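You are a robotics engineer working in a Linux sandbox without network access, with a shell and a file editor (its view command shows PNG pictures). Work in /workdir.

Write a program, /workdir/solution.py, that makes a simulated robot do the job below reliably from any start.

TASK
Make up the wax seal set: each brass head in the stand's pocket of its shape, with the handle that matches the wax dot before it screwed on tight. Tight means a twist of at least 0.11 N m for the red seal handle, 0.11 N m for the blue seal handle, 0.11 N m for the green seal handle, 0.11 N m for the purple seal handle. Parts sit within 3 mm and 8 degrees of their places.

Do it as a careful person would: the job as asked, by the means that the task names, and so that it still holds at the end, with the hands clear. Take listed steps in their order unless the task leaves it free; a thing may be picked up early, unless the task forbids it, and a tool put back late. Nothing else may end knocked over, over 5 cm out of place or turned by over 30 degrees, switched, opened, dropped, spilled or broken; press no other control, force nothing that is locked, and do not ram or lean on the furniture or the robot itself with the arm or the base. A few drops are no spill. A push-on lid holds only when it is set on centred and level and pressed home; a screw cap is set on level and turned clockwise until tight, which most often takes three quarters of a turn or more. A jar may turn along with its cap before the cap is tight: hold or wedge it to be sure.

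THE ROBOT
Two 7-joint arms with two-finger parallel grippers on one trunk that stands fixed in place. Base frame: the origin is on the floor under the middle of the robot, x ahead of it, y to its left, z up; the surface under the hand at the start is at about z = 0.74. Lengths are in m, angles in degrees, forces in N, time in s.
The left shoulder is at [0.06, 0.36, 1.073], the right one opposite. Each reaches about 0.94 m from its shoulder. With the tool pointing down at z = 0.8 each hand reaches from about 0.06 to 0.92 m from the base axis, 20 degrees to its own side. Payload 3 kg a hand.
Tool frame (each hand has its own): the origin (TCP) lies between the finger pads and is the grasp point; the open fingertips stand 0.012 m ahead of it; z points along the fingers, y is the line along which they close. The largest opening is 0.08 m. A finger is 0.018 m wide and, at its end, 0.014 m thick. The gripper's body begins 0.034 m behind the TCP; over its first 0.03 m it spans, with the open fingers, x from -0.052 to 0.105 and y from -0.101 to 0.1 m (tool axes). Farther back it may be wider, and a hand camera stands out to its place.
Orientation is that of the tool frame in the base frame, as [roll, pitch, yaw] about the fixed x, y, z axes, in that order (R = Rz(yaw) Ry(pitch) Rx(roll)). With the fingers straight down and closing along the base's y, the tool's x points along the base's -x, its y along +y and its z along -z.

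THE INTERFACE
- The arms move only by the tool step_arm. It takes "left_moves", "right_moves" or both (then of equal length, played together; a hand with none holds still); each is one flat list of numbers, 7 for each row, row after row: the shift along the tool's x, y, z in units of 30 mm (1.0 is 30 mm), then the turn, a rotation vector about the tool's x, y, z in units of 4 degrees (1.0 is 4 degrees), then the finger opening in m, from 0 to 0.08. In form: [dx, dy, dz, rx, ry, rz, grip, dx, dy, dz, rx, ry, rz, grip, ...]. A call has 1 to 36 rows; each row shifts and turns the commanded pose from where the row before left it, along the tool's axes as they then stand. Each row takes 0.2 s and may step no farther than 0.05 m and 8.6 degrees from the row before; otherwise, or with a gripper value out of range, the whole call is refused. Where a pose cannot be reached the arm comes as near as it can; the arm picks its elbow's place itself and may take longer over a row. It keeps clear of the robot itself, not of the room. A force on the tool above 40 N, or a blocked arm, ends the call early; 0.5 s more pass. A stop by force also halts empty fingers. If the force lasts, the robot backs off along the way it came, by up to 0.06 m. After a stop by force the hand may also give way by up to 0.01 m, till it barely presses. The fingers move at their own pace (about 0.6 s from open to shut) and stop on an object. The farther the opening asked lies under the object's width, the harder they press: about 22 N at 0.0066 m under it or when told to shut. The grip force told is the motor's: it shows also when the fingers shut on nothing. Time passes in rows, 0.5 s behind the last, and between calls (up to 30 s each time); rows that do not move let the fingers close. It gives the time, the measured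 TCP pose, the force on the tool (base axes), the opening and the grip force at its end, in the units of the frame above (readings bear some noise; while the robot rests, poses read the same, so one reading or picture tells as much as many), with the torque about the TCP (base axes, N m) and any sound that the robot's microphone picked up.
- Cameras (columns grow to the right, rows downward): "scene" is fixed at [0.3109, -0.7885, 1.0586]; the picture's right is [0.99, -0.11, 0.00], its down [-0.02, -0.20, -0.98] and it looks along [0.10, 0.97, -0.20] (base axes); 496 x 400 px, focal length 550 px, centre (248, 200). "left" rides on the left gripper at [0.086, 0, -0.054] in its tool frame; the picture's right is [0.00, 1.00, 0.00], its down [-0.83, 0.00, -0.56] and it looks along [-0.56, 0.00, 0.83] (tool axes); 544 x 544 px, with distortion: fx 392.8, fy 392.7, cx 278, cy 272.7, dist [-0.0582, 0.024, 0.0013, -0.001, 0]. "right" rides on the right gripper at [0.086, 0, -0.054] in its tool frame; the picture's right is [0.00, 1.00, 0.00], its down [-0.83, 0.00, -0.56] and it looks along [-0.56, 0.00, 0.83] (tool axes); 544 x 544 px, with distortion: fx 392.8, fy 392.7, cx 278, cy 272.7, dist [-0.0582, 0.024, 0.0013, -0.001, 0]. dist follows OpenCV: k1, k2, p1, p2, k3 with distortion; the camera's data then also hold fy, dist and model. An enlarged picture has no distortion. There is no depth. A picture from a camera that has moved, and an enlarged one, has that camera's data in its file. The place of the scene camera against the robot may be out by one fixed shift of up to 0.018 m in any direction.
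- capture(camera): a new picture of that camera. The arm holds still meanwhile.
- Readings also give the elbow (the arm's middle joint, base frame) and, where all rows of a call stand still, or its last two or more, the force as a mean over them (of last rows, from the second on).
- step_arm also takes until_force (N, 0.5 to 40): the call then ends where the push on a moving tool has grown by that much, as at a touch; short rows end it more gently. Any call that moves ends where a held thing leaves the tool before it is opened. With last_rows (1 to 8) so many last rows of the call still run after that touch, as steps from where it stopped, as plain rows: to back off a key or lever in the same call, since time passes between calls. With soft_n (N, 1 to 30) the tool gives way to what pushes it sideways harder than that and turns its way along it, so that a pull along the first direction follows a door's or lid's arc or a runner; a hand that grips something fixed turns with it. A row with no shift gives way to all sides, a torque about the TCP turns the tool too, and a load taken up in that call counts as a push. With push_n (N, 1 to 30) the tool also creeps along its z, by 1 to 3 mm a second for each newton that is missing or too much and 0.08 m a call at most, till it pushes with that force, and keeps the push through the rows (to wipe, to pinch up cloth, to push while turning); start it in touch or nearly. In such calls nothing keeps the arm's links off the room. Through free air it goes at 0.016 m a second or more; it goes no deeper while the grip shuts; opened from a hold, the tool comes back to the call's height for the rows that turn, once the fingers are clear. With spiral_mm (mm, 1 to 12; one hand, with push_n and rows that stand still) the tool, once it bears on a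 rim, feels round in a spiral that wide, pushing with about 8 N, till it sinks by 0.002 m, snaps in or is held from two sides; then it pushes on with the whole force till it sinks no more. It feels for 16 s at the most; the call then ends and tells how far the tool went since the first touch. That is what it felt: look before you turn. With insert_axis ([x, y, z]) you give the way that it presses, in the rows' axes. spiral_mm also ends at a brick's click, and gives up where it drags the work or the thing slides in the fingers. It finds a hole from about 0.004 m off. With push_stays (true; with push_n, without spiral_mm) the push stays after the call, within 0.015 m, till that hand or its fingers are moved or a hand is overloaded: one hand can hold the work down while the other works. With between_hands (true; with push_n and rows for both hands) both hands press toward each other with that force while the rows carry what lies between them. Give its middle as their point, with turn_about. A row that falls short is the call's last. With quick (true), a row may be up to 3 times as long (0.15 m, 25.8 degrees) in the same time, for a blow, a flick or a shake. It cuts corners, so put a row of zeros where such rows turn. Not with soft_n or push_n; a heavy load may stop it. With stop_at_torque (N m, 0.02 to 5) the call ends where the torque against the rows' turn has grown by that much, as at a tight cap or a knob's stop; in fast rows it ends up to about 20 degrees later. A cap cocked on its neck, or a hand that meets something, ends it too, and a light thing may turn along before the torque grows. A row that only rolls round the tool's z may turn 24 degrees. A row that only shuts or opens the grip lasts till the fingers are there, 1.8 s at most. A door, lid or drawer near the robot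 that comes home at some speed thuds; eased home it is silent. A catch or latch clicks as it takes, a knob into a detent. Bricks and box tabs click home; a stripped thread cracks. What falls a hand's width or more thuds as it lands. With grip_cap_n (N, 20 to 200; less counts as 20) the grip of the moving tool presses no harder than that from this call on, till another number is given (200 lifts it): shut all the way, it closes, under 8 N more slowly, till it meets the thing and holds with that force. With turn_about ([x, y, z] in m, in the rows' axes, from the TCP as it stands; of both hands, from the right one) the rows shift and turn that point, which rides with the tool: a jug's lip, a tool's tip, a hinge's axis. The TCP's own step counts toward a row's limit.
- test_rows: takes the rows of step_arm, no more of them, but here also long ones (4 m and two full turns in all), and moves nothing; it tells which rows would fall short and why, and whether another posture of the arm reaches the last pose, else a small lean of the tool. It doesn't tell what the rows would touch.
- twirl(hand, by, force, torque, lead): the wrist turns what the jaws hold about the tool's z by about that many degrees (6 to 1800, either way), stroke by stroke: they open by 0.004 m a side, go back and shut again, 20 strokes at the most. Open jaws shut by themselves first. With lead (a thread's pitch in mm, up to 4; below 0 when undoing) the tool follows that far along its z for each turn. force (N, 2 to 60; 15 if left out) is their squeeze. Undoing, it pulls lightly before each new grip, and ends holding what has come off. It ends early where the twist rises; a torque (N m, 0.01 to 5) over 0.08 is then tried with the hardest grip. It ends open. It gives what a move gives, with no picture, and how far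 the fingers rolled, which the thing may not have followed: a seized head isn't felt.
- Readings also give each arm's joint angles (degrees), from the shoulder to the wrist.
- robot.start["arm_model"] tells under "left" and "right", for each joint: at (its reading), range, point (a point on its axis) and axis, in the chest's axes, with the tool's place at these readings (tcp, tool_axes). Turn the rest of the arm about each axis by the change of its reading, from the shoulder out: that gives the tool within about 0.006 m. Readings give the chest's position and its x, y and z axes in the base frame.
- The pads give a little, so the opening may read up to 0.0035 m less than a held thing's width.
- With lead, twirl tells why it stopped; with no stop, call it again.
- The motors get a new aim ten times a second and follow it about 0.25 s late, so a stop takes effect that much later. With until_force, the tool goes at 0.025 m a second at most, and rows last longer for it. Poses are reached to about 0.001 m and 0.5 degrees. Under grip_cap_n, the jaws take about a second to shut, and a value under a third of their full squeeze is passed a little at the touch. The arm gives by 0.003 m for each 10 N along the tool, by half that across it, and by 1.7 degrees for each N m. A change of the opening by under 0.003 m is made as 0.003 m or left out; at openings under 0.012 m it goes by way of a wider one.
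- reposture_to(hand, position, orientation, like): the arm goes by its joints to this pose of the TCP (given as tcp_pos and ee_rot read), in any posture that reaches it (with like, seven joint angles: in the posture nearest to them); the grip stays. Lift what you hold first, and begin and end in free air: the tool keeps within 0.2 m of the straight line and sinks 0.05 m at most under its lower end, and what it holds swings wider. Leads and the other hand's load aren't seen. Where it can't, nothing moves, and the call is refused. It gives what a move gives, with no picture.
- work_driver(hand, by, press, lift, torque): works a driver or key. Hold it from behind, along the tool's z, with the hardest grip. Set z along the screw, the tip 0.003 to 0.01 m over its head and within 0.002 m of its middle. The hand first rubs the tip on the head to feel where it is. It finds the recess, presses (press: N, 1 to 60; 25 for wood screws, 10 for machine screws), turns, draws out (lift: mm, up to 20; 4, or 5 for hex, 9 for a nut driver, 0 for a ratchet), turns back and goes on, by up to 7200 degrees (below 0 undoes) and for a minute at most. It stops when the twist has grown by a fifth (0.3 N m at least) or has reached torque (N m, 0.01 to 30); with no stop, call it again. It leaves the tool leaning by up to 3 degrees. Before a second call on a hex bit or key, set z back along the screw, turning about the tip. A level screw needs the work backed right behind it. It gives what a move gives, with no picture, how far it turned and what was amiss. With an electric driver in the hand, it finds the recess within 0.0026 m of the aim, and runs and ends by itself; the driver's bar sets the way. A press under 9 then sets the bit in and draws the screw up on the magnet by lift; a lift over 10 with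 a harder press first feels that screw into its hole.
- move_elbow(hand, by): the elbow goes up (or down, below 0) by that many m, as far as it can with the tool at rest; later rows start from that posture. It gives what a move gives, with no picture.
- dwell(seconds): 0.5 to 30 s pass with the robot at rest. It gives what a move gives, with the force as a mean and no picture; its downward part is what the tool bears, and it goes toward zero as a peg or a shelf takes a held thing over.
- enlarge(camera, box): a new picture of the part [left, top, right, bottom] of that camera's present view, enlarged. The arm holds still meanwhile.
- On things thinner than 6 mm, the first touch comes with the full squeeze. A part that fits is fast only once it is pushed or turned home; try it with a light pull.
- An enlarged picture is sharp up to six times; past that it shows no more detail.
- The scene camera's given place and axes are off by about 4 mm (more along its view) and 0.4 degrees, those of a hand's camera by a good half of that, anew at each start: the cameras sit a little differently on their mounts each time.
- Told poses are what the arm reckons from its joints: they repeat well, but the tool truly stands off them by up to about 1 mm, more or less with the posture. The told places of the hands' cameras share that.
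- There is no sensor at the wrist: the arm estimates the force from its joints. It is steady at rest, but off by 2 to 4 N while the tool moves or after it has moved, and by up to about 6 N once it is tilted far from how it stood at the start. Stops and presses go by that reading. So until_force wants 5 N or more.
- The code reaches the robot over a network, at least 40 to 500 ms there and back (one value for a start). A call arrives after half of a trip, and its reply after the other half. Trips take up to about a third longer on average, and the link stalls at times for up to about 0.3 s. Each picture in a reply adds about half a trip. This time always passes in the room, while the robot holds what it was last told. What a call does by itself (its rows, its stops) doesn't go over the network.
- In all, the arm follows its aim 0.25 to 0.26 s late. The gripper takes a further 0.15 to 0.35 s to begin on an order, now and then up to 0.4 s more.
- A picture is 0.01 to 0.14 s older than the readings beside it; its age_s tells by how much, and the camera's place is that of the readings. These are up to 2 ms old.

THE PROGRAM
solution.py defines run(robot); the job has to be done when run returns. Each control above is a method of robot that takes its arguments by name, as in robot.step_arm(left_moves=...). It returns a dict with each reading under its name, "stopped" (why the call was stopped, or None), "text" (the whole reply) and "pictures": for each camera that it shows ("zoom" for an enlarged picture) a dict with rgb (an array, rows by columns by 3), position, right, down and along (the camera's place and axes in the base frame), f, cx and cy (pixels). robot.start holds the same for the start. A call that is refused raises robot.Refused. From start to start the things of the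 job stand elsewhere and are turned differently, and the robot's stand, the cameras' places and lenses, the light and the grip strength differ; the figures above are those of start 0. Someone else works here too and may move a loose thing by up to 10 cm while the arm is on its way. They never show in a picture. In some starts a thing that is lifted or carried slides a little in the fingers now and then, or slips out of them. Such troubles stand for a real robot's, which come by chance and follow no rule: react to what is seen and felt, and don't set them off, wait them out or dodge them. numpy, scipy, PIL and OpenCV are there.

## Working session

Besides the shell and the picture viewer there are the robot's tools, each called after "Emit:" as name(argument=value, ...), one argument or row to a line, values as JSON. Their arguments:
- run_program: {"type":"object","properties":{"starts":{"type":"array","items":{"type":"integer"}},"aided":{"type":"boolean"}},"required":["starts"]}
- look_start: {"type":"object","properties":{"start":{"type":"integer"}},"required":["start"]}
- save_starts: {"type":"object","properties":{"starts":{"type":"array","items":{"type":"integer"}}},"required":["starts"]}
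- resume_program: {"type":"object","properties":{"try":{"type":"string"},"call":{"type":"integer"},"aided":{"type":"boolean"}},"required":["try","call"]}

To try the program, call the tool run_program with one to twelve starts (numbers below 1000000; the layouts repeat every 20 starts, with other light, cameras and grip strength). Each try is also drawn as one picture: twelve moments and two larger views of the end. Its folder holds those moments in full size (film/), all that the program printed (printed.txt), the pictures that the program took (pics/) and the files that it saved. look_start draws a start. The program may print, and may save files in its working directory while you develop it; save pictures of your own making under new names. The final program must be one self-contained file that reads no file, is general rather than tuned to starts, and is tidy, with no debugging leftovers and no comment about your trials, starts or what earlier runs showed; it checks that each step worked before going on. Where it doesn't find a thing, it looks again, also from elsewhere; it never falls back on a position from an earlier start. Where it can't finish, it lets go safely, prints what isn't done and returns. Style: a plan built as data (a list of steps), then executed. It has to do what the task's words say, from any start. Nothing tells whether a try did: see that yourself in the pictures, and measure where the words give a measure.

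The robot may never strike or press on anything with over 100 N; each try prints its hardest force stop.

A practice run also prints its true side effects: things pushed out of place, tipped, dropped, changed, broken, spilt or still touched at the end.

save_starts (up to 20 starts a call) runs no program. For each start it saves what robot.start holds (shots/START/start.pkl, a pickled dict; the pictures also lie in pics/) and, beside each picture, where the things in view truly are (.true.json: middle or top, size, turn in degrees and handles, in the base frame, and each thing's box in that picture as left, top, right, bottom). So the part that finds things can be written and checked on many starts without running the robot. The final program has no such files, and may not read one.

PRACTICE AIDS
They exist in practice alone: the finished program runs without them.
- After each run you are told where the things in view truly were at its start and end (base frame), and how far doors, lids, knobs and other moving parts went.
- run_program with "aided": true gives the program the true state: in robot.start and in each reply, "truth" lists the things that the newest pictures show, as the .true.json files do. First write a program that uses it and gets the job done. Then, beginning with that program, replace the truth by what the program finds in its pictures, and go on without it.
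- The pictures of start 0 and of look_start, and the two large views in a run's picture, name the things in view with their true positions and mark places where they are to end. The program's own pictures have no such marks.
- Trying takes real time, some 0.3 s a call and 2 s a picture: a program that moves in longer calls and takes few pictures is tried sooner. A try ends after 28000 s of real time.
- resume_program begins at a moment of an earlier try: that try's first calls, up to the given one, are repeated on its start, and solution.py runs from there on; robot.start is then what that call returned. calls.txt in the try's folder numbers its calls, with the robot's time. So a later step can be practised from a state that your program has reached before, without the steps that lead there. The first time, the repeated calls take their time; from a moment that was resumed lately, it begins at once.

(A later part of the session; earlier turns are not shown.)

Emit:
run_program(
  starts=[3100,4721,5342,6963,7184,8405,9626,10847,12068,13289,14510,15731],
)

```text
start 3100: the program ran to its end; ended at 1458 s after 528 calls; force stops 0; side effects: none; picture: runs/029_start3100/film.png
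truly, at the start (base frame, m): wax seal stand middle [0.478, -0.016, 0.762], turned -102.0 degrees; square seal head middle [0.682, 0.167, 0.751], turned 61.0 degrees; heart seal head middle [0.451, 0.262, 0.764], turned -81.0 degrees; hexagon seal head middle [0.67, 0.046, 0.753], turned 81.0 degrees; oval seal head middle [0.615, 0.243, 0.764], turned 159.0 degrees; red seal handle middle [0.53, -0.243, 0.8], turned 174.0 degrees; blue seal handle middle [0.459, -0.301, 0.8], turned 174.0 degrees; green seal handle middle [0.523, -0.307, 0.8], turned 174.0 degrees; purple seal handle middle [0.466, -0.237, 0.8], turned 174.0 degrees; envelope middle [0.697, -0.348, 0.741], turned -94.0 degrees; handle peg holder middle [0.494, -0.272, 0.76], turned -96.0 degrees; card scrap middle [0.724, 0.242, 0.741], turned -176.0 degrees; rubber stamp middle [0.691, -0.197, 0.753], turned -89.0 degrees; ink cube middle [0.835, 0.251, 0.755], turned -106.0 degrees; card blank middle [0.769, 0.398, 0.741], turned -97.0 degrees; powdered card middle [0.689, -0.528, 0.741], turned -98.0 degrees
truly, at the end (base frame, m): wax seal stand middle [0.479, -0.016, 0.762], turned -102.0 degrees; square seal head middle [0.506, 0.062, 0.783], turned 166.0 degrees; heart seal head middle [0.494, 0.008, 0.783], turned -101.0 degrees; hexagon seal head middle [0.484, -0.046, 0.783], turned -104.0 degrees; oval seal head middle [0.472, -0.1, 0.783], turned 77.0 degrees; red seal handle middle [0.506, 0.062, 0.829], turned -123.0 degrees; blue seal handle middle [0.495, 0.008, 0.829], turned 163.0 degrees; green seal handle middle [0.484, -0.046, 0.829], turned 158.0 degrees; purple seal handle middle [0.472, -0.1, 0.829], turned 147.0 degrees; card base middle [0.673, -0.698, 0.741],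 turned -93.0 degrees; powdered card middle [0.689, -0.528, 0.741], turned -98.0 degrees; paste pot middle [0.804, -0.7, 0.751], turned -96.0 degrees; card blank middle [0.784, 0.558, 0.741], turned -94.0 degrees
Setback: the left hand stopped (the held thing left the tool).
The seal set is made up.

start 4721: the program ran to its end; ended at 1347 s after 449 calls; force stops 0; side effects: none; picture: runs/029_start4721/film.png
truly, at the start (base frame, m): wax seal stand middle [0.606, -0.034, 0.762], turned 6.0 degrees; square seal head middle [0.463, 0.199, 0.764], turned 38.0 degrees; heart seal head middle [0.41, 0.086, 0.764], turned 144.0 degrees; hexagon seal head middle [0.622, 0.069, 0.764], turned 150.0 degrees; oval seal head middle [0.65, 0.161, 0.76], turned 3.0 degrees; red seal handle middle [0.515, -0.229, 0.8], turned 174.0 degrees; blue seal handle middle [0.445, -0.286, 0.8], turned 174.0 degrees; green seal handle middle [0.509, -0.292, 0.8], turned 174.0 degrees; purple seal handle middle [0.451, -0.222, 0.8], turned 174.0 degrees; handle peg holder middle [0.48, -0.257, 0.76], turned -96.0 degrees; envelope middle [0.682, -0.373, 0.741], turned -94.0 degrees; rubber stamp middle [0.676, -0.221, 0.753], turned -89.0 degrees; beige project mat middle [0.503, -0.023, 0.744], turned -96.0 degrees; card scrap middle [0.709, 0.218, 0.741], turned -176.0 degrees; powdered card middle [0.674, -0.553, 0.741], turned -98.0 degrees; card blank middle [0.73, 0.015, 0.741], turned -92.0 degrees
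truly, at the end (base frame, m): wax seal stand middle [0.606, -0.034, 0.762], turned 5.0 degrees; square seal head middle [0.523, -0.031, 0.783], turned 6.0 degrees; heart seal head middle [0.577, -0.026, 0.783], turned 5.0 degrees; hexagon seal head middle [0.632, -0.021, 0.783], turned 123.0 degrees; oval seal head middle [0.687, -0.015, 0.783], turned 4.0 degrees; red seal handle middle [0.523, -0.031, 0.829], turned 177.0 degrees; blue seal handle middle [0.577, -0.025, 0.829], turned 180.0 degrees; green seal handle middle [0.632, -0.021, 0.829], turned -164.0 degrees; purple seal handle middle [0.687, -0.015, 0.829], turned 179.0 degrees; card base middle [0.658, -0.722, 0.741], turned -93.0 degrees; powdered card middle [0.674, -0.553, 0.741], turned -98.0 degrees; paste pot middle [0.788, -0.725, 0.751], turned -96.0 degrees; card blank middle [0.77, 0.533, 0.741], turned -94.0 degrees; envelope middle [0.682, -0.373, 0.741], turned -94.0 degrees; heat gun power switch middle [0.917, -0.606, 0.799], turned to -0.0 degrees (shut 0.0, open 40.0)
truly, parts that move: heat gun power switch turns from 0 (shut) to 40 (open) degrees: -0 at the start, -0 to -0 on the way, -0 at the end; stamp platform lid turns from 0 (shut) to 168 (open) degrees: -0.8 at the start, -0.8 to -0.8 on the way, -0.8 at the end
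Setback: the left hand stopped (the held thing left the tool).
The seal set is made up.

start 5342: the program ran to its end; ended at 1195 s after 433 calls; force stops 0; side effects: none; picture: runs/029_start5342/film.png
truly, at the start (base frame, m): wax seal stand middle [0.716, 0.053, 0.762], turned 107.0 degrees; square seal head middle [0.617, 0.243, 0.764], turned -82.0 degrees; heart seal head middle [0.511, -0.045, 0.764], turned 56.0 degrees; hexagon seal head middle [0.465, 0.298, 0.764], turned -20.0 degrees; oval seal head middle [0.55, 0.361, 0.764], turned 57.0 degrees; red seal handle middle [0.654, -0.181, 0.8], turned -175.0 degrees; blue seal handle middle [0.596, -0.251, 0.8], turned -175.0 degrees; green seal handle middle [0.66, -0.245, 0.8], turned -175.0 degrees; purple seal handle middle [0.591, -0.187, 0.8], turned -175.0 degrees; handle peg holder middle [0.625, -0.216, 0.76], turned -85.0 degrees; beige project mat middle [0.604, 0.018, 0.744], turned -85.0 degrees; card scrap middle [0.754, 0.307, 0.741], turned -165.0 degrees; card blank middle [0.811, 0.111, 0.741], turned -81.0 degrees
truly, at the end (base frame, m): wax seal stand middle [0.716, 0.053, 0.762], turned 107.0 degrees; square seal head middle [0.729, -0.029, 0.783], turned -74.0 degrees; heart seal head middle [0.714, 0.024, 0.783], turned 107.0 degrees; hexagon seal head middle [0.697, 0.076, 0.783], turned -15.0 degrees; oval seal head middle [0.681, 0.128, 0.783], turned 106.0 degrees; red seal handle middle [0.729, -0.029, 0.829], turned -177.0 degrees; blue seal handle middle [0.713, 0.024, 0.829], turned -177.0 degrees; green seal handle middle [0.697, 0.076, 0.829], turned 170.0 degrees; purple seal handle middle [0.681, 0.128, 0.829], turned -112.0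 degrees; card blank middle [0.769, 0.469, 0.741], turned -86.0 degrees
The seal set is made up.

start 6963: the program ran to its end; ended at 1409 s after 449 calls; force stops 0; side effects: none; picture: runs/029_start6963/film.png
truly, at the start (base frame, m): wax seal stand middle [0.65, 0.075, 0.762], turned 134.0 degrees; square seal head middle [0.47, 0.238, 0.764], turned -41.0 degrees; heart seal head middle [0.453, -0.093, 0.764], turned 114.0 degrees; hexagon seal head middle [0.465, 0.146, 0.764], turned -157.0 degrees; oval seal head middle [0.541, 0.313, 0.764], turned -122.0 degrees; red seal handle middle [0.576, -0.219, 0.8], turned 177.0 degrees; blue seal handle middle [0.509, -0.28, 0.8], turned 177.0 degrees; green seal handle middle [0.573, -0.283, 0.8], turned 177.0 degrees; purple seal handle middle [0.512, -0.216, 0.8], turned 177.0 degrees; handle peg holder middle [0.543, -0.25, 0.76], turned -93.0 degrees; beige project mat middle [0.554, -0.015, 0.744], turned -93.0 degrees; card scrap middle [0.747, 0.244, 0.741], turned -172.0 degrees; rubber stamp middle [0.739, -0.196, 0.753], turned -86.0 degrees; card blank middle [0.778, 0.043, 0.741], turned -89.0 degrees
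truly, at the end (base frame, m): wax seal stand middle [0.65, 0.075, 0.762], turned 134.0 degrees; square seal head middle [0.699, 0.009, 0.783], turned -47.0 degrees; heart seal head middle [0.662, 0.048, 0.783], turned 131.0 degrees; hexagon seal head middle [0.623, 0.088, 0.783], turned -168.0 degrees; oval seal head middle [0.585, 0.128, 0.783], turned 130.0 degrees; red seal handle middle [0.699, 0.009, 0.829], turned 177.0 degrees; blue seal handle middle [0.661, 0.048, 0.829], turned 172.0 degrees; green seal handle middle [0.623, 0.088, 0.829], turned 177.0 degrees; purple seal handle middle [0.585, 0.128, 0.829], turned 172.0 degrees; card base middle [0.749, -0.697, 0.741], turned -89.0 degrees; powdered card middle [0.755, -0.527, 0.741], turned -94.0 degrees; card blank middle [0.79, 0.563, 0.741], turned -91.0 degrees; card scrap middle [0.806, 0.732, 0.741], turned -82.0 degrees; card scrap middle [0.81, 0.822, 0.741], turned -112.0 degrees; paste pot middle [0.879, -0.692, 0.751], turned -92.0 degrees
truly, parts that move: dies drawer slides from 0 (shut) to 304 (open) mm: 0 at the start, 0 to 0 on the way, 0 at the end
The seal set is made up.

start 7184: the program ran to its end; ended at 1350 s after 489 calls; force stops 0; side effects: none; picture: runs/029_start7184/film.png
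truly, at the start (base frame, m): wax seal stand middle [0.587, 0.166, 0.762], turned -15.0 degrees; square seal head middle [0.519, -0.036, 0.764], turned 86.0 degrees; heart seal head middle [0.566, 0.006, 0.764], turned 123.0 degrees; hexagon seal head middle [0.42, 0.275, 0.764], turned 42.0 degrees; oval seal head middle [0.546, 0.297, 0.764], turned 130.0 degrees; red seal handle middle [0.488, -0.239, 0.8], turned 179.0 degrees; blue seal handle middle [0.423, -0.302, 0.8], turned 179.0 degrees; green seal handle middle [0.487, -0.303, 0.8], turned 179.0 degrees; purple seal handle middle [0.424, -0.238, 0.8], turned 179.0 degrees; rubber stamp middle [0.652, -0.229, 0.753], turned -85.0 degrees; rubber stamp middle [0.713, -0.16, 0.753], turned -91.0 degrees; envelope middle [0.669, -0.379, 0.741], turned -89.0 degrees; card scrap middle [0.65, 0.211, 0.741], turned -171.0 degrees; handle peg holder middle [0.456, -0.27, 0.76], turned -91.0 degrees; open ink pad middle [0.832, -0.212, 0.747], turned -91.0 degrees; card scrap middle [0.85, -0.343, 0.741], turned -106.0 degrees
truly, at the end (base frame, m): wax seal stand middle [0.589, 0.166, 0.761], turned -16.0 degrees; square seal head middle [0.514, 0.198, 0.788], turned 74.0 degrees; heart seal head middle [0.567, 0.183, 0.784], turned -16.0 degrees; hexagon seal head middle [0.62, 0.169, 0.78], turned 43.0 degrees; oval seal head middle [0.673, 0.155, 0.777], turned 164.0 degrees; red seal handle middle [0.517, 0.198, 0.833], turned 177.0 degrees; blue seal handle middle [0.57, 0.184, 0.829], turned 177.0 degrees; green seal handle middle [0.623, 0.169, 0.826], turned -173.0 degrees; purple seal handle middle [0.676, 0.155, 0.822], turned 164.0 degrees; card base middle [0.673, -0.729, 0.741], turned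 -88.0 degrees; powdered card middle [0.676, -0.56, 0.741], turned -93.0 degrees; card scrap middle [0.699, 0.7, 0.741], turned -81.0 degrees; card blank middle [0.686, 0.53, 0.741], turned -89.0 degrees; card scrap middle [0.701, 0.79, 0.741], turned -111.0 degrees; die press die lid middle [0.83, 0.734, 0.8], turned to -0.7 degrees (shut 0.0, open 115.0); die press cutting plate middle [0.83, 0.738, 0.791], slid to 0.0 (shut 0.0, open 0.28)
truly, parts that move: die press die lid turns from 0 (shut) to 115 (open) degrees: -0.7 at the start, -0.7 to -0.7 on the way, -0.7 at the end; die press cutting plate slides from 0 (shut) to 280 (open) mm: 0 at the start, 0 to 0 on the way, 0 at the end; stamp platform lid turns from 0 (shut) to 168 (open) degrees: -0.8 at the start, -0.8 to -0.8 on the way, -0.8 at the end
Setback: the left hand stopped (the held thing left the tool).
Setback: the left hand stopped (the held thing left the tool).
The seal set is made up.

start 8405: the program ran to its end; ended at 1376 s after 462 calls; force stops 0; side effects: none; picture: runs/029_start8405/film.png
truly, at the start (base frame, m): wax seal stand middle [0.427, -0.048, 0.762], turned -93.0 degrees; square seal head middle [0.445, 0.234, 0.764], turned -162.0 degrees; heart seal head middle [0.513, -0.046, 0.764], turned -94.0 degrees; hexagon seal head middle [0.585, 0.056, 0.759], turned -29.0 degrees; oval seal head middle [0.347, -0.056, 0.764], turned 44.0 degrees; red seal handle middle [0.467, -0.253, 0.8], turned 177.0 degrees; blue seal handle middle [0.4, -0.313, 0.8], turned 177.0 degrees; green seal handle middle [0.464, -0.317, 0.8], turned 177.0 degrees; purple seal handle middle [0.403, -0.249, 0.8], turned 177.0 degrees; envelope middle [0.64, -0.39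, 0.741], turned -91.0 degrees; card blank middle [0.672, -0.001, 0.741], turned -90.0 degrees; powdered card middle [0.639, -0.571, 0.741], turned -95.0 degrees; handle peg holder middle [0.433, -0.283, 0.76], turned -93.0 degrees; rubber stamp middle [0.628, -0.239, 0.753], turned -87.0 degrees; card scrap middle [0.644, 0.2, 0.741], turned -173.0 degrees; gift tag middle [0.835, -0.011, 0.741], turned -97.0 degrees
truly, at the end (base frame, m): wax seal stand middle [0.427, -0.048, 0.762], turned -93.0 degrees; square seal head middle [0.442, 0.034, 0.783], turned -92.0 degrees; heart seal head middle [0.438, -0.021, 0.783], turned -93.0 degrees; hexagon seal head middle [0.436, -0.076, 0.783], turned -94.0 degrees; oval seal head middle [0.432, -0.131, 0.783], turned 86.0 degrees; red seal handle middle [0.442, 0.034, 0.829], turned 173.0 degrees; blue seal handle middle [0.439, -0.021, 0.829], turned 177.0 degrees; green seal handle middle [0.436, -0.076, 0.829], turned 156.0 degrees; purple seal handle middle [0.432, -0.131, 0.829], turned 141.0 degrees; powdered card middle [0.639, -0.571, 0.741], turned -95.0 degrees; card base middle [0.63, -0.74, 0.741], turned -90.0 degrees; card scrap middle [0.712, 0.687, 0.741], turned -83.0 degrees; card blank middle [0.692, 0.518, 0.741], turned -92.0 degrees; card scrap middle [0.717, 0.777, 0.741], turned -113.0 degrees; paste pot middle [0.76, -0.738, 0.751], turned -93.0 degrees; die press die lid middle [0.844, 0.716, 0.8], turned to -0.7 degrees (shut 0.0, open 115.0)
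truly, parts that move: die press die lid turns from 0 (shut) to 115 (open) degrees: -0.7 at the start, -0.7 to -0.7 on the way, -0.7 at the end
The seal set is made up.

start 9626: the program ran to its end; ended at 1311 s after 448 calls; force stops 0; side effects: none; picture: runs/029_start9626/film.png
truly, at the start (base frame, m): wax seal stand middle [0.57, -0.003, 0.762], turned -95.0 degrees; square seal head middle [0.683, -0.009, 0.764], turned 165.0 degrees; heart seal head middle [0.74, 0.251, 0.76], turned -100.0 degrees; hexagon seal head middle [0.515, 0.282, 0.764], turned -97.0 degrees; oval seal head middle [0.676, 0.201, 0.764], turned 10.0 degrees; red seal handle middle [0.605, -0.21, 0.8], turned 175.0 degrees; blue seal handle middle [0.536, -0.268, 0.8], turned 175.0 degrees; green seal handle middle [0.6, -0.273, 0.8], turned 175.0 degrees; purple seal handle middle [0.541, -0.204, 0.8], turned 175.0 degrees; handle peg holder middle [0.57, -0.239, 0.76], turned -95.0 degrees; envelope middle [0.768, -0.359, 0.741], turned -93.0 degrees; rubber stamp middle [0.762, -0.207, 0.753], turned -89.0 degrees; powdered card middle [0.761, -0.539, 0.741], turned -97.0 degrees; rubber stamp middle [0.828, -0.143, 0.753], turned -95.0 degrees; beige project mat middle [0.59, -0.005, 0.744], turned -95.0 degrees; card scrap middle [0.951, -0.335, 0.741], turned -110.0 degrees
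truly, at the end (base frame, m): wax seal stand middle [0.57, -0.003, 0.762], turned -95.0 degrees; square seal head middle [0.588, 0.078, 0.783], turned 176.0 degrees; heart seal head middle [0.582, 0.024, 0.783], turned -95.0 degrees; hexagon seal head middle [0.579, -0.031, 0.783], turned -97.0 degrees; oval seal head middle [0.574, -0.086, 0.783], turned 85.0 degrees; red seal handle middle [0.588, 0.078, 0.829], turned 175.0 degrees; blue seal handle middle [0.583, 0.024, 0.829], turned 156.0 degrees; green seal handle middle [0.579, -0.031, 0.829], turned 158.0 degrees; purple seal handle middle [0.574, -0.086, 0.829], turned 143.0 degrees; card base middle [0.746, -0.708, 0.741], turned -92.0 degrees; powdered card middle [0.761, -0.539, 0.741], turned -97.0 degrees; card blank middle [0.852, 0.548, 0.741], turned -94.0 degrees; paste pot middle [0.876, -0.71, 0.751], turned -95.0 degrees
truly, parts that move: dies drawer slides from 0 (shut) to 304 (open) mm: 0 at the start, 0 to 0 on the way, 0 at the end
The seal set is made up.

start 10847: the program ran to its end; ended at 1127 s after 413 calls; force stops 0; side effects: none; picture: runs/029_start10847/film.png
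truly, at the start (base frame, m): wax seal stand middle [0.439, 0.078, 0.762], turned -91.0 degrees; square seal head middle [0.531, 0.141, 0.764], turned -58.0 degrees; heart seal head middle [0.48, 0.363, 0.764], turned -58.0 degrees; hexagon seal head middle [0.354, 0.191, 0.764], turned 76.0 degrees; oval seal head middle [0.533, 0.007, 0.764], turned 9.0 degrees; red seal handle middle [0.488, -0.126, 0.8], turned 179.0 degrees; blue seal handle middle [0.423, -0.189, 0.8], turned 179.0 degrees; green seal handle middle [0.487, -0.19, 0.8], turned 179.0 degrees; purple seal handle middle [0.424, -0.125, 0.8], turned 179.0 degrees; handle peg holder middle [0.455, -0.157, 0.76], turned -91.0 degrees; rubber stamp middle [0.646, -0.11, 0.753], turned -85.0 degrees; beige project mat middle [0.459, 0.078, 0.744], turned -91.0 degrees; card scrap middle [0.649, 0.33, 0.741], turned -172.0 degrees; envelope middle [0.662, -0.261, 0.741], turned -90.0 degrees; card blank middle [0.683, 0.129, 0.741], turned -88.0 degrees; rubber stamp middle [0.708, -0.042, 0.753], turned -92.0 degrees
truly, at the end (base frame, m): wax seal stand middle [0.438, 0.078, 0.762], turned -91.0 degrees; square seal head middle [0.451, 0.16, 0.783], turned -3.0 degrees; heart seal head middle [0.449, 0.106, 0.783], turned -91.0 degrees; hexagon seal head middle [0.449, 0.05, 0.783], turned 87.0 degrees; oval seal head middle [0.448, -0.004, 0.783], turned 89.0 degrees; red seal handle middle [0.451, 0.16, 0.829], turned -143.0 degrees; blue seal handle middle [0.45, 0.105, 0.829], turned -124.0 degrees; green seal handle middle [0.449, 0.05, 0.829], turned -126.0 degrees; purple seal handle middle [0.448, -0.004, 0.829], turned -138.0 degrees; card base middle [0.662, -0.611, 0.741], turned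 -89.0 degrees; card blank middle [0.689, 0.649, 0.741], turned -90.0 degrees; card blank middle [0.684, 0.489, 0.741], turned -93.0 degrees; paste pot middle [0.792, -0.605, 0.751], turned -92.0 degrees; powdered card middle [0.667, -0.441, 0.741], turned -94.0 degrees; card blank middle [0.845, 0.524, 0.741], turned -93.0 degrees
The seal set is made up.

start 12068: the program ran to its end; ended at 1245 s after 430 calls; force stops 0; side effects: none; picture: runs/029_start12068/film.png
truly, at the start (base frame, m): wax seal stand middle [0.564, -0.06, 0.762], turned -95.0 degrees; square seal head middle [0.688, 0.03, 0.764], turned -102.0 degrees; heart seal head middle [0.604, 0.146, 0.764], turned -62.0 degrees; hexagon seal head middle [0.497, 0.056, 0.764], turned -18.0 degrees; oval seal head middle [0.67, -0.094, 0.764], turned -98.0 degrees; red seal handle middle [0.597, -0.267, 0.8], turned 175.0 degrees; blue seal handle middle [0.528, -0.325, 0.8], turned 175.0 degrees; green seal handle middle [0.591, -0.331, 0.8], turned 175.0 degrees; purple seal handle middle [0.533, -0.262, 0.8], turned 175.0 degrees; handle peg holder middle [0.562, -0.296, 0.76], turned -95.0 degrees; beige project mat middle [0.584, -0.062, 0.744], turned -95.0 degrees; card scrap middle [0.789, 0.18, 0.741], turned -175.0 degrees; card blank middle [0.81, -0.023, 0.741], turned -92.0 degrees; rubber stamp middle [0.759, -0.259, 0.753], turned -89.0 degrees; ink cube middle [0.9, 0.19, 0.755], turned -105.0 degrees; envelope middle [0.765, -0.41, 0.741], turned -93.0 degrees
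truly, at the end (base frame, m): wax seal stand middle [0.564, -0.061, 0.762], turned -95.0 degrees; square seal head middle [0.583, 0.02, 0.783], turned -96.0 degrees; heart seal head middle [0.576, -0.034, 0.783], turned -95.0 degrees; hexagon seal head middle [0.573, -0.089, 0.783], turned -98.0 degrees; oval seal head middle [0.567, -0.144, 0.783], turned -95.0 degrees; red seal handle middle [0.583, 0.02, 0.829], turned 158.0 degrees; blue seal handle middle [0.577, -0.034, 0.829], turned 165.0 degrees; green seal handle middle [0.573, -0.089, 0.829], turned 165.0 degrees; purple seal handle middle [0.567, -0.144, 0.829], turned 154.0 degrees; powdered card middle [0.758, -0.59, 0.741], turned -97.0 degrees; card base middle [0.743, -0.76, 0.741], turned -92.0 degrees; envelope middle [0.765, -0.41, 0.741], turned -93.0 degrees
The seal set is made up.

start 13289: the program ran to its end; ended at 1277 s after 438 calls; force stops 0; side effects: none; picture: runs/029_start13289/film.png
truly, at the start (base frame, m): wax seal stand middle [0.524, -0.035, 0.762], turned 162.0 degrees; square seal head middle [0.629, 0.056, 0.758], turned -104.0 degrees; heart seal head middle [0.457, 0.321, 0.764], turned 99.0 degrees; hexagon seal head middle [0.53, 0.355, 0.764], turned 103.0 degrees; oval seal head middle [0.448, 0.142, 0.764], turned -49.0 degrees; red seal handle middle [0.505, -0.208, 0.8], turned 175.0 degrees; blue seal handle middle [0.436, -0.267, 0.8], turned 175.0 degrees; green seal handle middle [0.5, -0.272, 0.8], turned 175.0 degrees; purple seal handle middle [0.442, -0.203, 0.8], turned 175.0 degrees; card scrap middle [0.692, 0.241, 0.741], turned -175.0 degrees; handle peg holder middle [0.471, -0.238, 0.76], turned -95.0 degrees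; beige project mat middle [0.49, -0.003, 0.744], turned -95.0 degrees; rubber stamp middle [0.667, -0.198, 0.753], turned -88.0 degrees; ink cube middle [0.803, 0.252, 0.755], turned -105.0 degrees; card blank middle [0.716, 0.039, 0.741], turned -91.0 degrees; card blank middle [0.735, 0.398, 0.741], turned -96.0 degrees
truly, at the end (base frame, m): wax seal stand middle [0.524, -0.035, 0.762], turned 162.0 degrees; square seal head middle [0.599, -0.071, 0.783], turned 163.0 degrees; heart seal head middle [0.547, -0.053, 0.783], turned 163.0 degrees; hexagon seal head middle [0.495, -0.037, 0.783], turned 100.0 degrees; oval seal head middle [0.442, -0.02, 0.783], turned -18.0 degrees; red seal handle middle [0.599, -0.071, 0.829], turned -177.0 degrees; blue seal handle middle [0.547, -0.054, 0.829], turned 174.0 degrees; green seal handle middle [0.495, -0.037, 0.829], turned 173.0 degrees; purple seal handle middle [0.442, -0.02, 0.829], turned -179.0 degrees; card base middle [0.656, -0.699, 0.741], turned -92.0 degrees; powdered card middle [0.67, -0.529, 0.741], turned -97.0 degrees; card blank middle [0.748, 0.558, 0.741], turned -93.0 degrees; paste pot middle [0.787, -0.699, 0.751], turned -95.0 degrees; card scrap middle [0.771, 0.726, 0.741], turned -85.0 degrees; card scrap middle [0.778, 0.816, 0.741], turned -115.0 degrees; card blank middle [0.735, 0.398, 0.741], turned -96.0 degrees
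truly, parts that move: die press die lid turns from 0 (shut) to 115 (open) degrees: -0.7 at the start, -0.7 to -0.7 on the way, -0.7 at the end; heat gun power switch turns from 0 (shut) to 40 (open) degrees: -0 at the start, -0 to -0 on the way, -0 at the end
The seal set is made up.

start 14510: the program ran to its end; ended at 1206 s after 429 calls; force stops 0; side effects: none; picture: runs/029_start14510/film.png
truly, at the start (base frame, m): wax seal stand middle [0.593, 0.002, 0.762], turned -91.0 degrees; square seal head middle [0.638, 0.306, 0.764], turned -112.0 degrees; heart seal head middle [0.673, 0.051, 0.764], turned -150.0 degrees; hexagon seal head middle [0.707, 0.295, 0.764], turned 3.0 degrees; oval seal head middle [0.512, 0.084, 0.764], turned 48.0 degrees; red seal handle middle [0.641, -0.202, 0.8], turned 179.0 degrees; blue seal handle middle [0.576, -0.265, 0.8], turned 179.0 degrees; green seal handle middle [0.64, -0.266, 0.8], turned 179.0 degrees; purple seal handle middle [0.577, -0.201, 0.8], turned 179.0 degrees; handle peg holder middle [0.609, -0.234, 0.76], turned -91.0 degrees; beige project mat middle [0.613, 0.001, 0.744], turned -91.0 degrees; envelope middle [0.817, -0.334, 0.741], turned -89.0 degrees; rubber stamp middle [0.8, -0.184, 0.753], turned -85.0 degrees; card scrap middle [0.798, 0.256, 0.741], turned -171.0 degrees; powdered card middle [0.824, -0.515, 0.741], turned -93.0 degrees
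truly, at the end (base frame, m): wax seal stand middle [0.593, 0.002, 0.762], turned -91.0 degrees; square seal head middle [0.605, 0.084, 0.783], turned -93.0 degrees; heart seal head middle [0.603, 0.029, 0.783], turned -93.0 degrees; hexagon seal head middle [0.603, -0.026, 0.783], turned 27.0 degrees; oval seal head middle [0.602, -0.081, 0.783], turned 87.0 degrees; red seal handle middle [0.605, 0.084, 0.829], turned 160.0 degrees; blue seal handle middle [0.604, 0.029, 0.829], turned 156.0 degrees; green seal handle middle [0.603, -0.026, 0.829], turned 167.0 degrees; purple seal handle middle [0.602, -0.081, 0.829], turned 146.0 degrees; card base middle [0.821, -0.684, 0.741], turned -88.0 degrees; card blank middle [0.833, 0.575, 0.741], turned -89.0 degrees; powdered card middle [0.824, -0.515, 0.741], turned -93.0 degrees
The seal set is made up.

start 15731: the program ran to its end; ended at 1594 s after 628 calls; force stops 0; side effects: none; picture: runs/029_start15731/film.png
truly, at the start (base frame, m): wax seal stand middle [0.684, 0.236, 0.762], turned -170.0 degrees; square seal head middle [0.781, 0.369, 0.758], turned -36.0 degrees; heart seal head middle [0.529, 0.042, 0.764], turned 157.0 degrees; hexagon seal head middle [0.765, 0.112, 0.759], turned -1.0 degrees; oval seal head middle [0.527, -0.017, 0.764], turned -106.0 degrees; red seal handle middle [0.655, -0.127, 0.8], turned 177.0 degrees; blue seal handle middle [0.588, -0.187, 0.8], turned 177.0 degrees; green seal handle middle [0.652, -0.191, 0.8], turned 177.0 degrees; purple seal handle middle [0.591, -0.124, 0.8], turned 177.0 degrees; handle peg holder middle [0.622, -0.157, 0.76], turned -93.0 degrees; beige project mat middle [0.633, 0.078, 0.744], turned -93.0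 degrees
truly, at the end (base frame, m): wax seal stand middle [0.684, 0.236, 0.762], turned -170.0 degrees; square seal head middle [0.767, 0.24, 0.783], turned -80.0 degrees; heart seal head middle [0.712, 0.231, 0.783], turned -170.0 degrees; hexagon seal head middle [0.659, 0.221, 0.783], turned -110.0 degrees; oval seal head middle [0.604, 0.211, 0.783], turned -171.0 degrees; red seal handle middle [0.767, 0.24, 0.829], turned 174.0 degrees; blue seal handle middle [0.713, 0.23, 0.829], turned -178.0 degrees; green seal handle middle [0.659, 0.221, 0.829], turned -170.0 degrees; purple seal handle middle [0.604, 0.211, 0.829], turned -178.0 degrees; card base middle [0.832, -0.609, 0.741], turned -90.0 degrees
Setback: the left hand stopped (the held thing left the tool).
Setback: the left hand stopped (the held thing left the tool).
Setback: the left hand stopped (the held thing left the tool).
The seal set is made up.
```

View /workdir/runs/029_start15731/film.png

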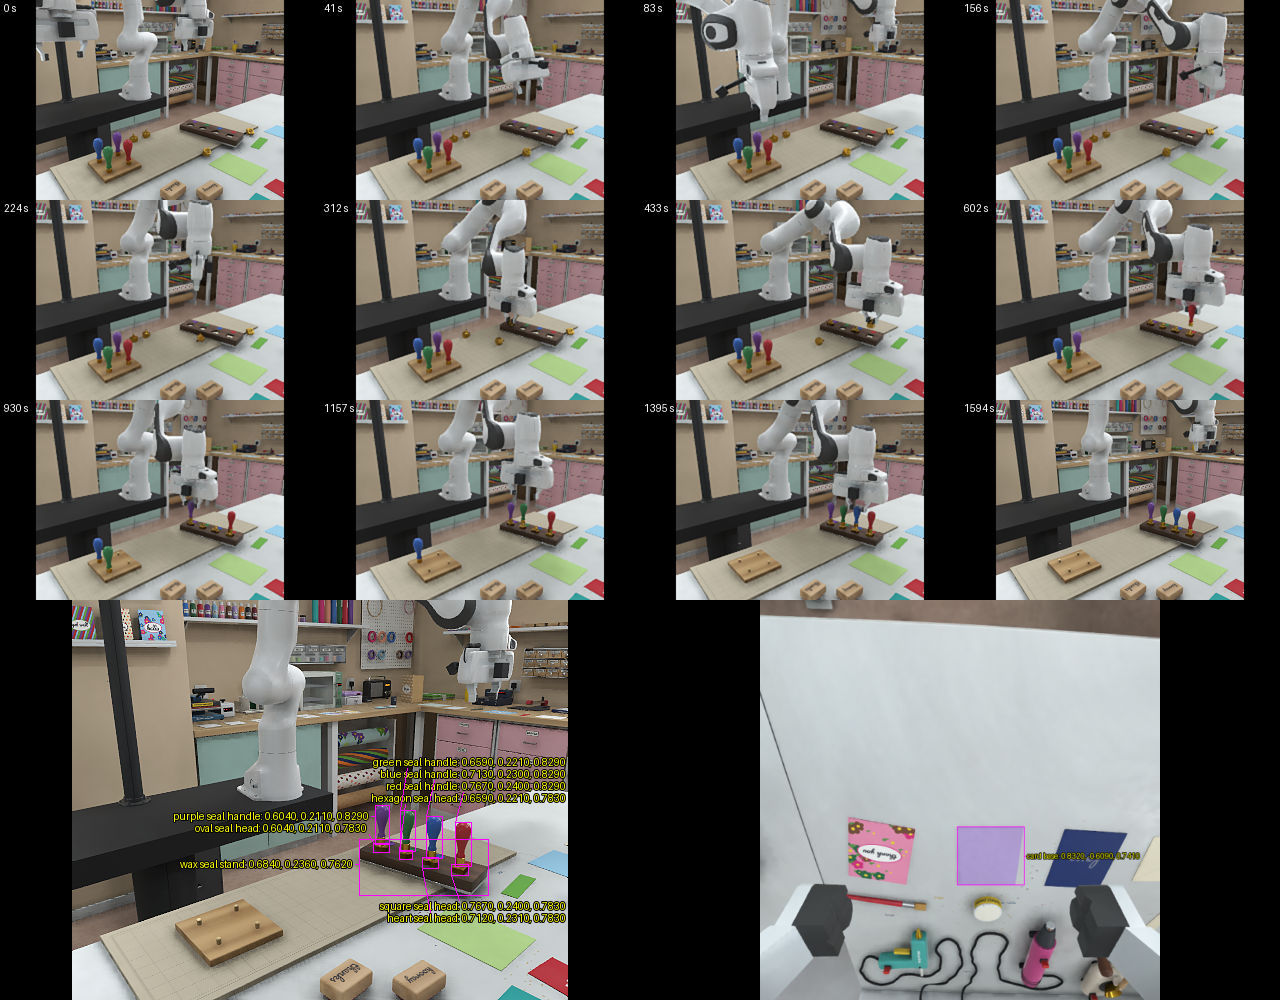

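```bash
cd /workdir; grep -i twirl runs/029_start15731/calls.txt | cut -c1-200 | head -8
```

```text
408 682.4 s twirl
410 737.0 s twirl
412 798.1 s twirl
414 812.2 s twirl
473 929.9 s twirl
475 982.9 s twirl
477 1043.6 s twirl
479 1058.9 s twirl
```

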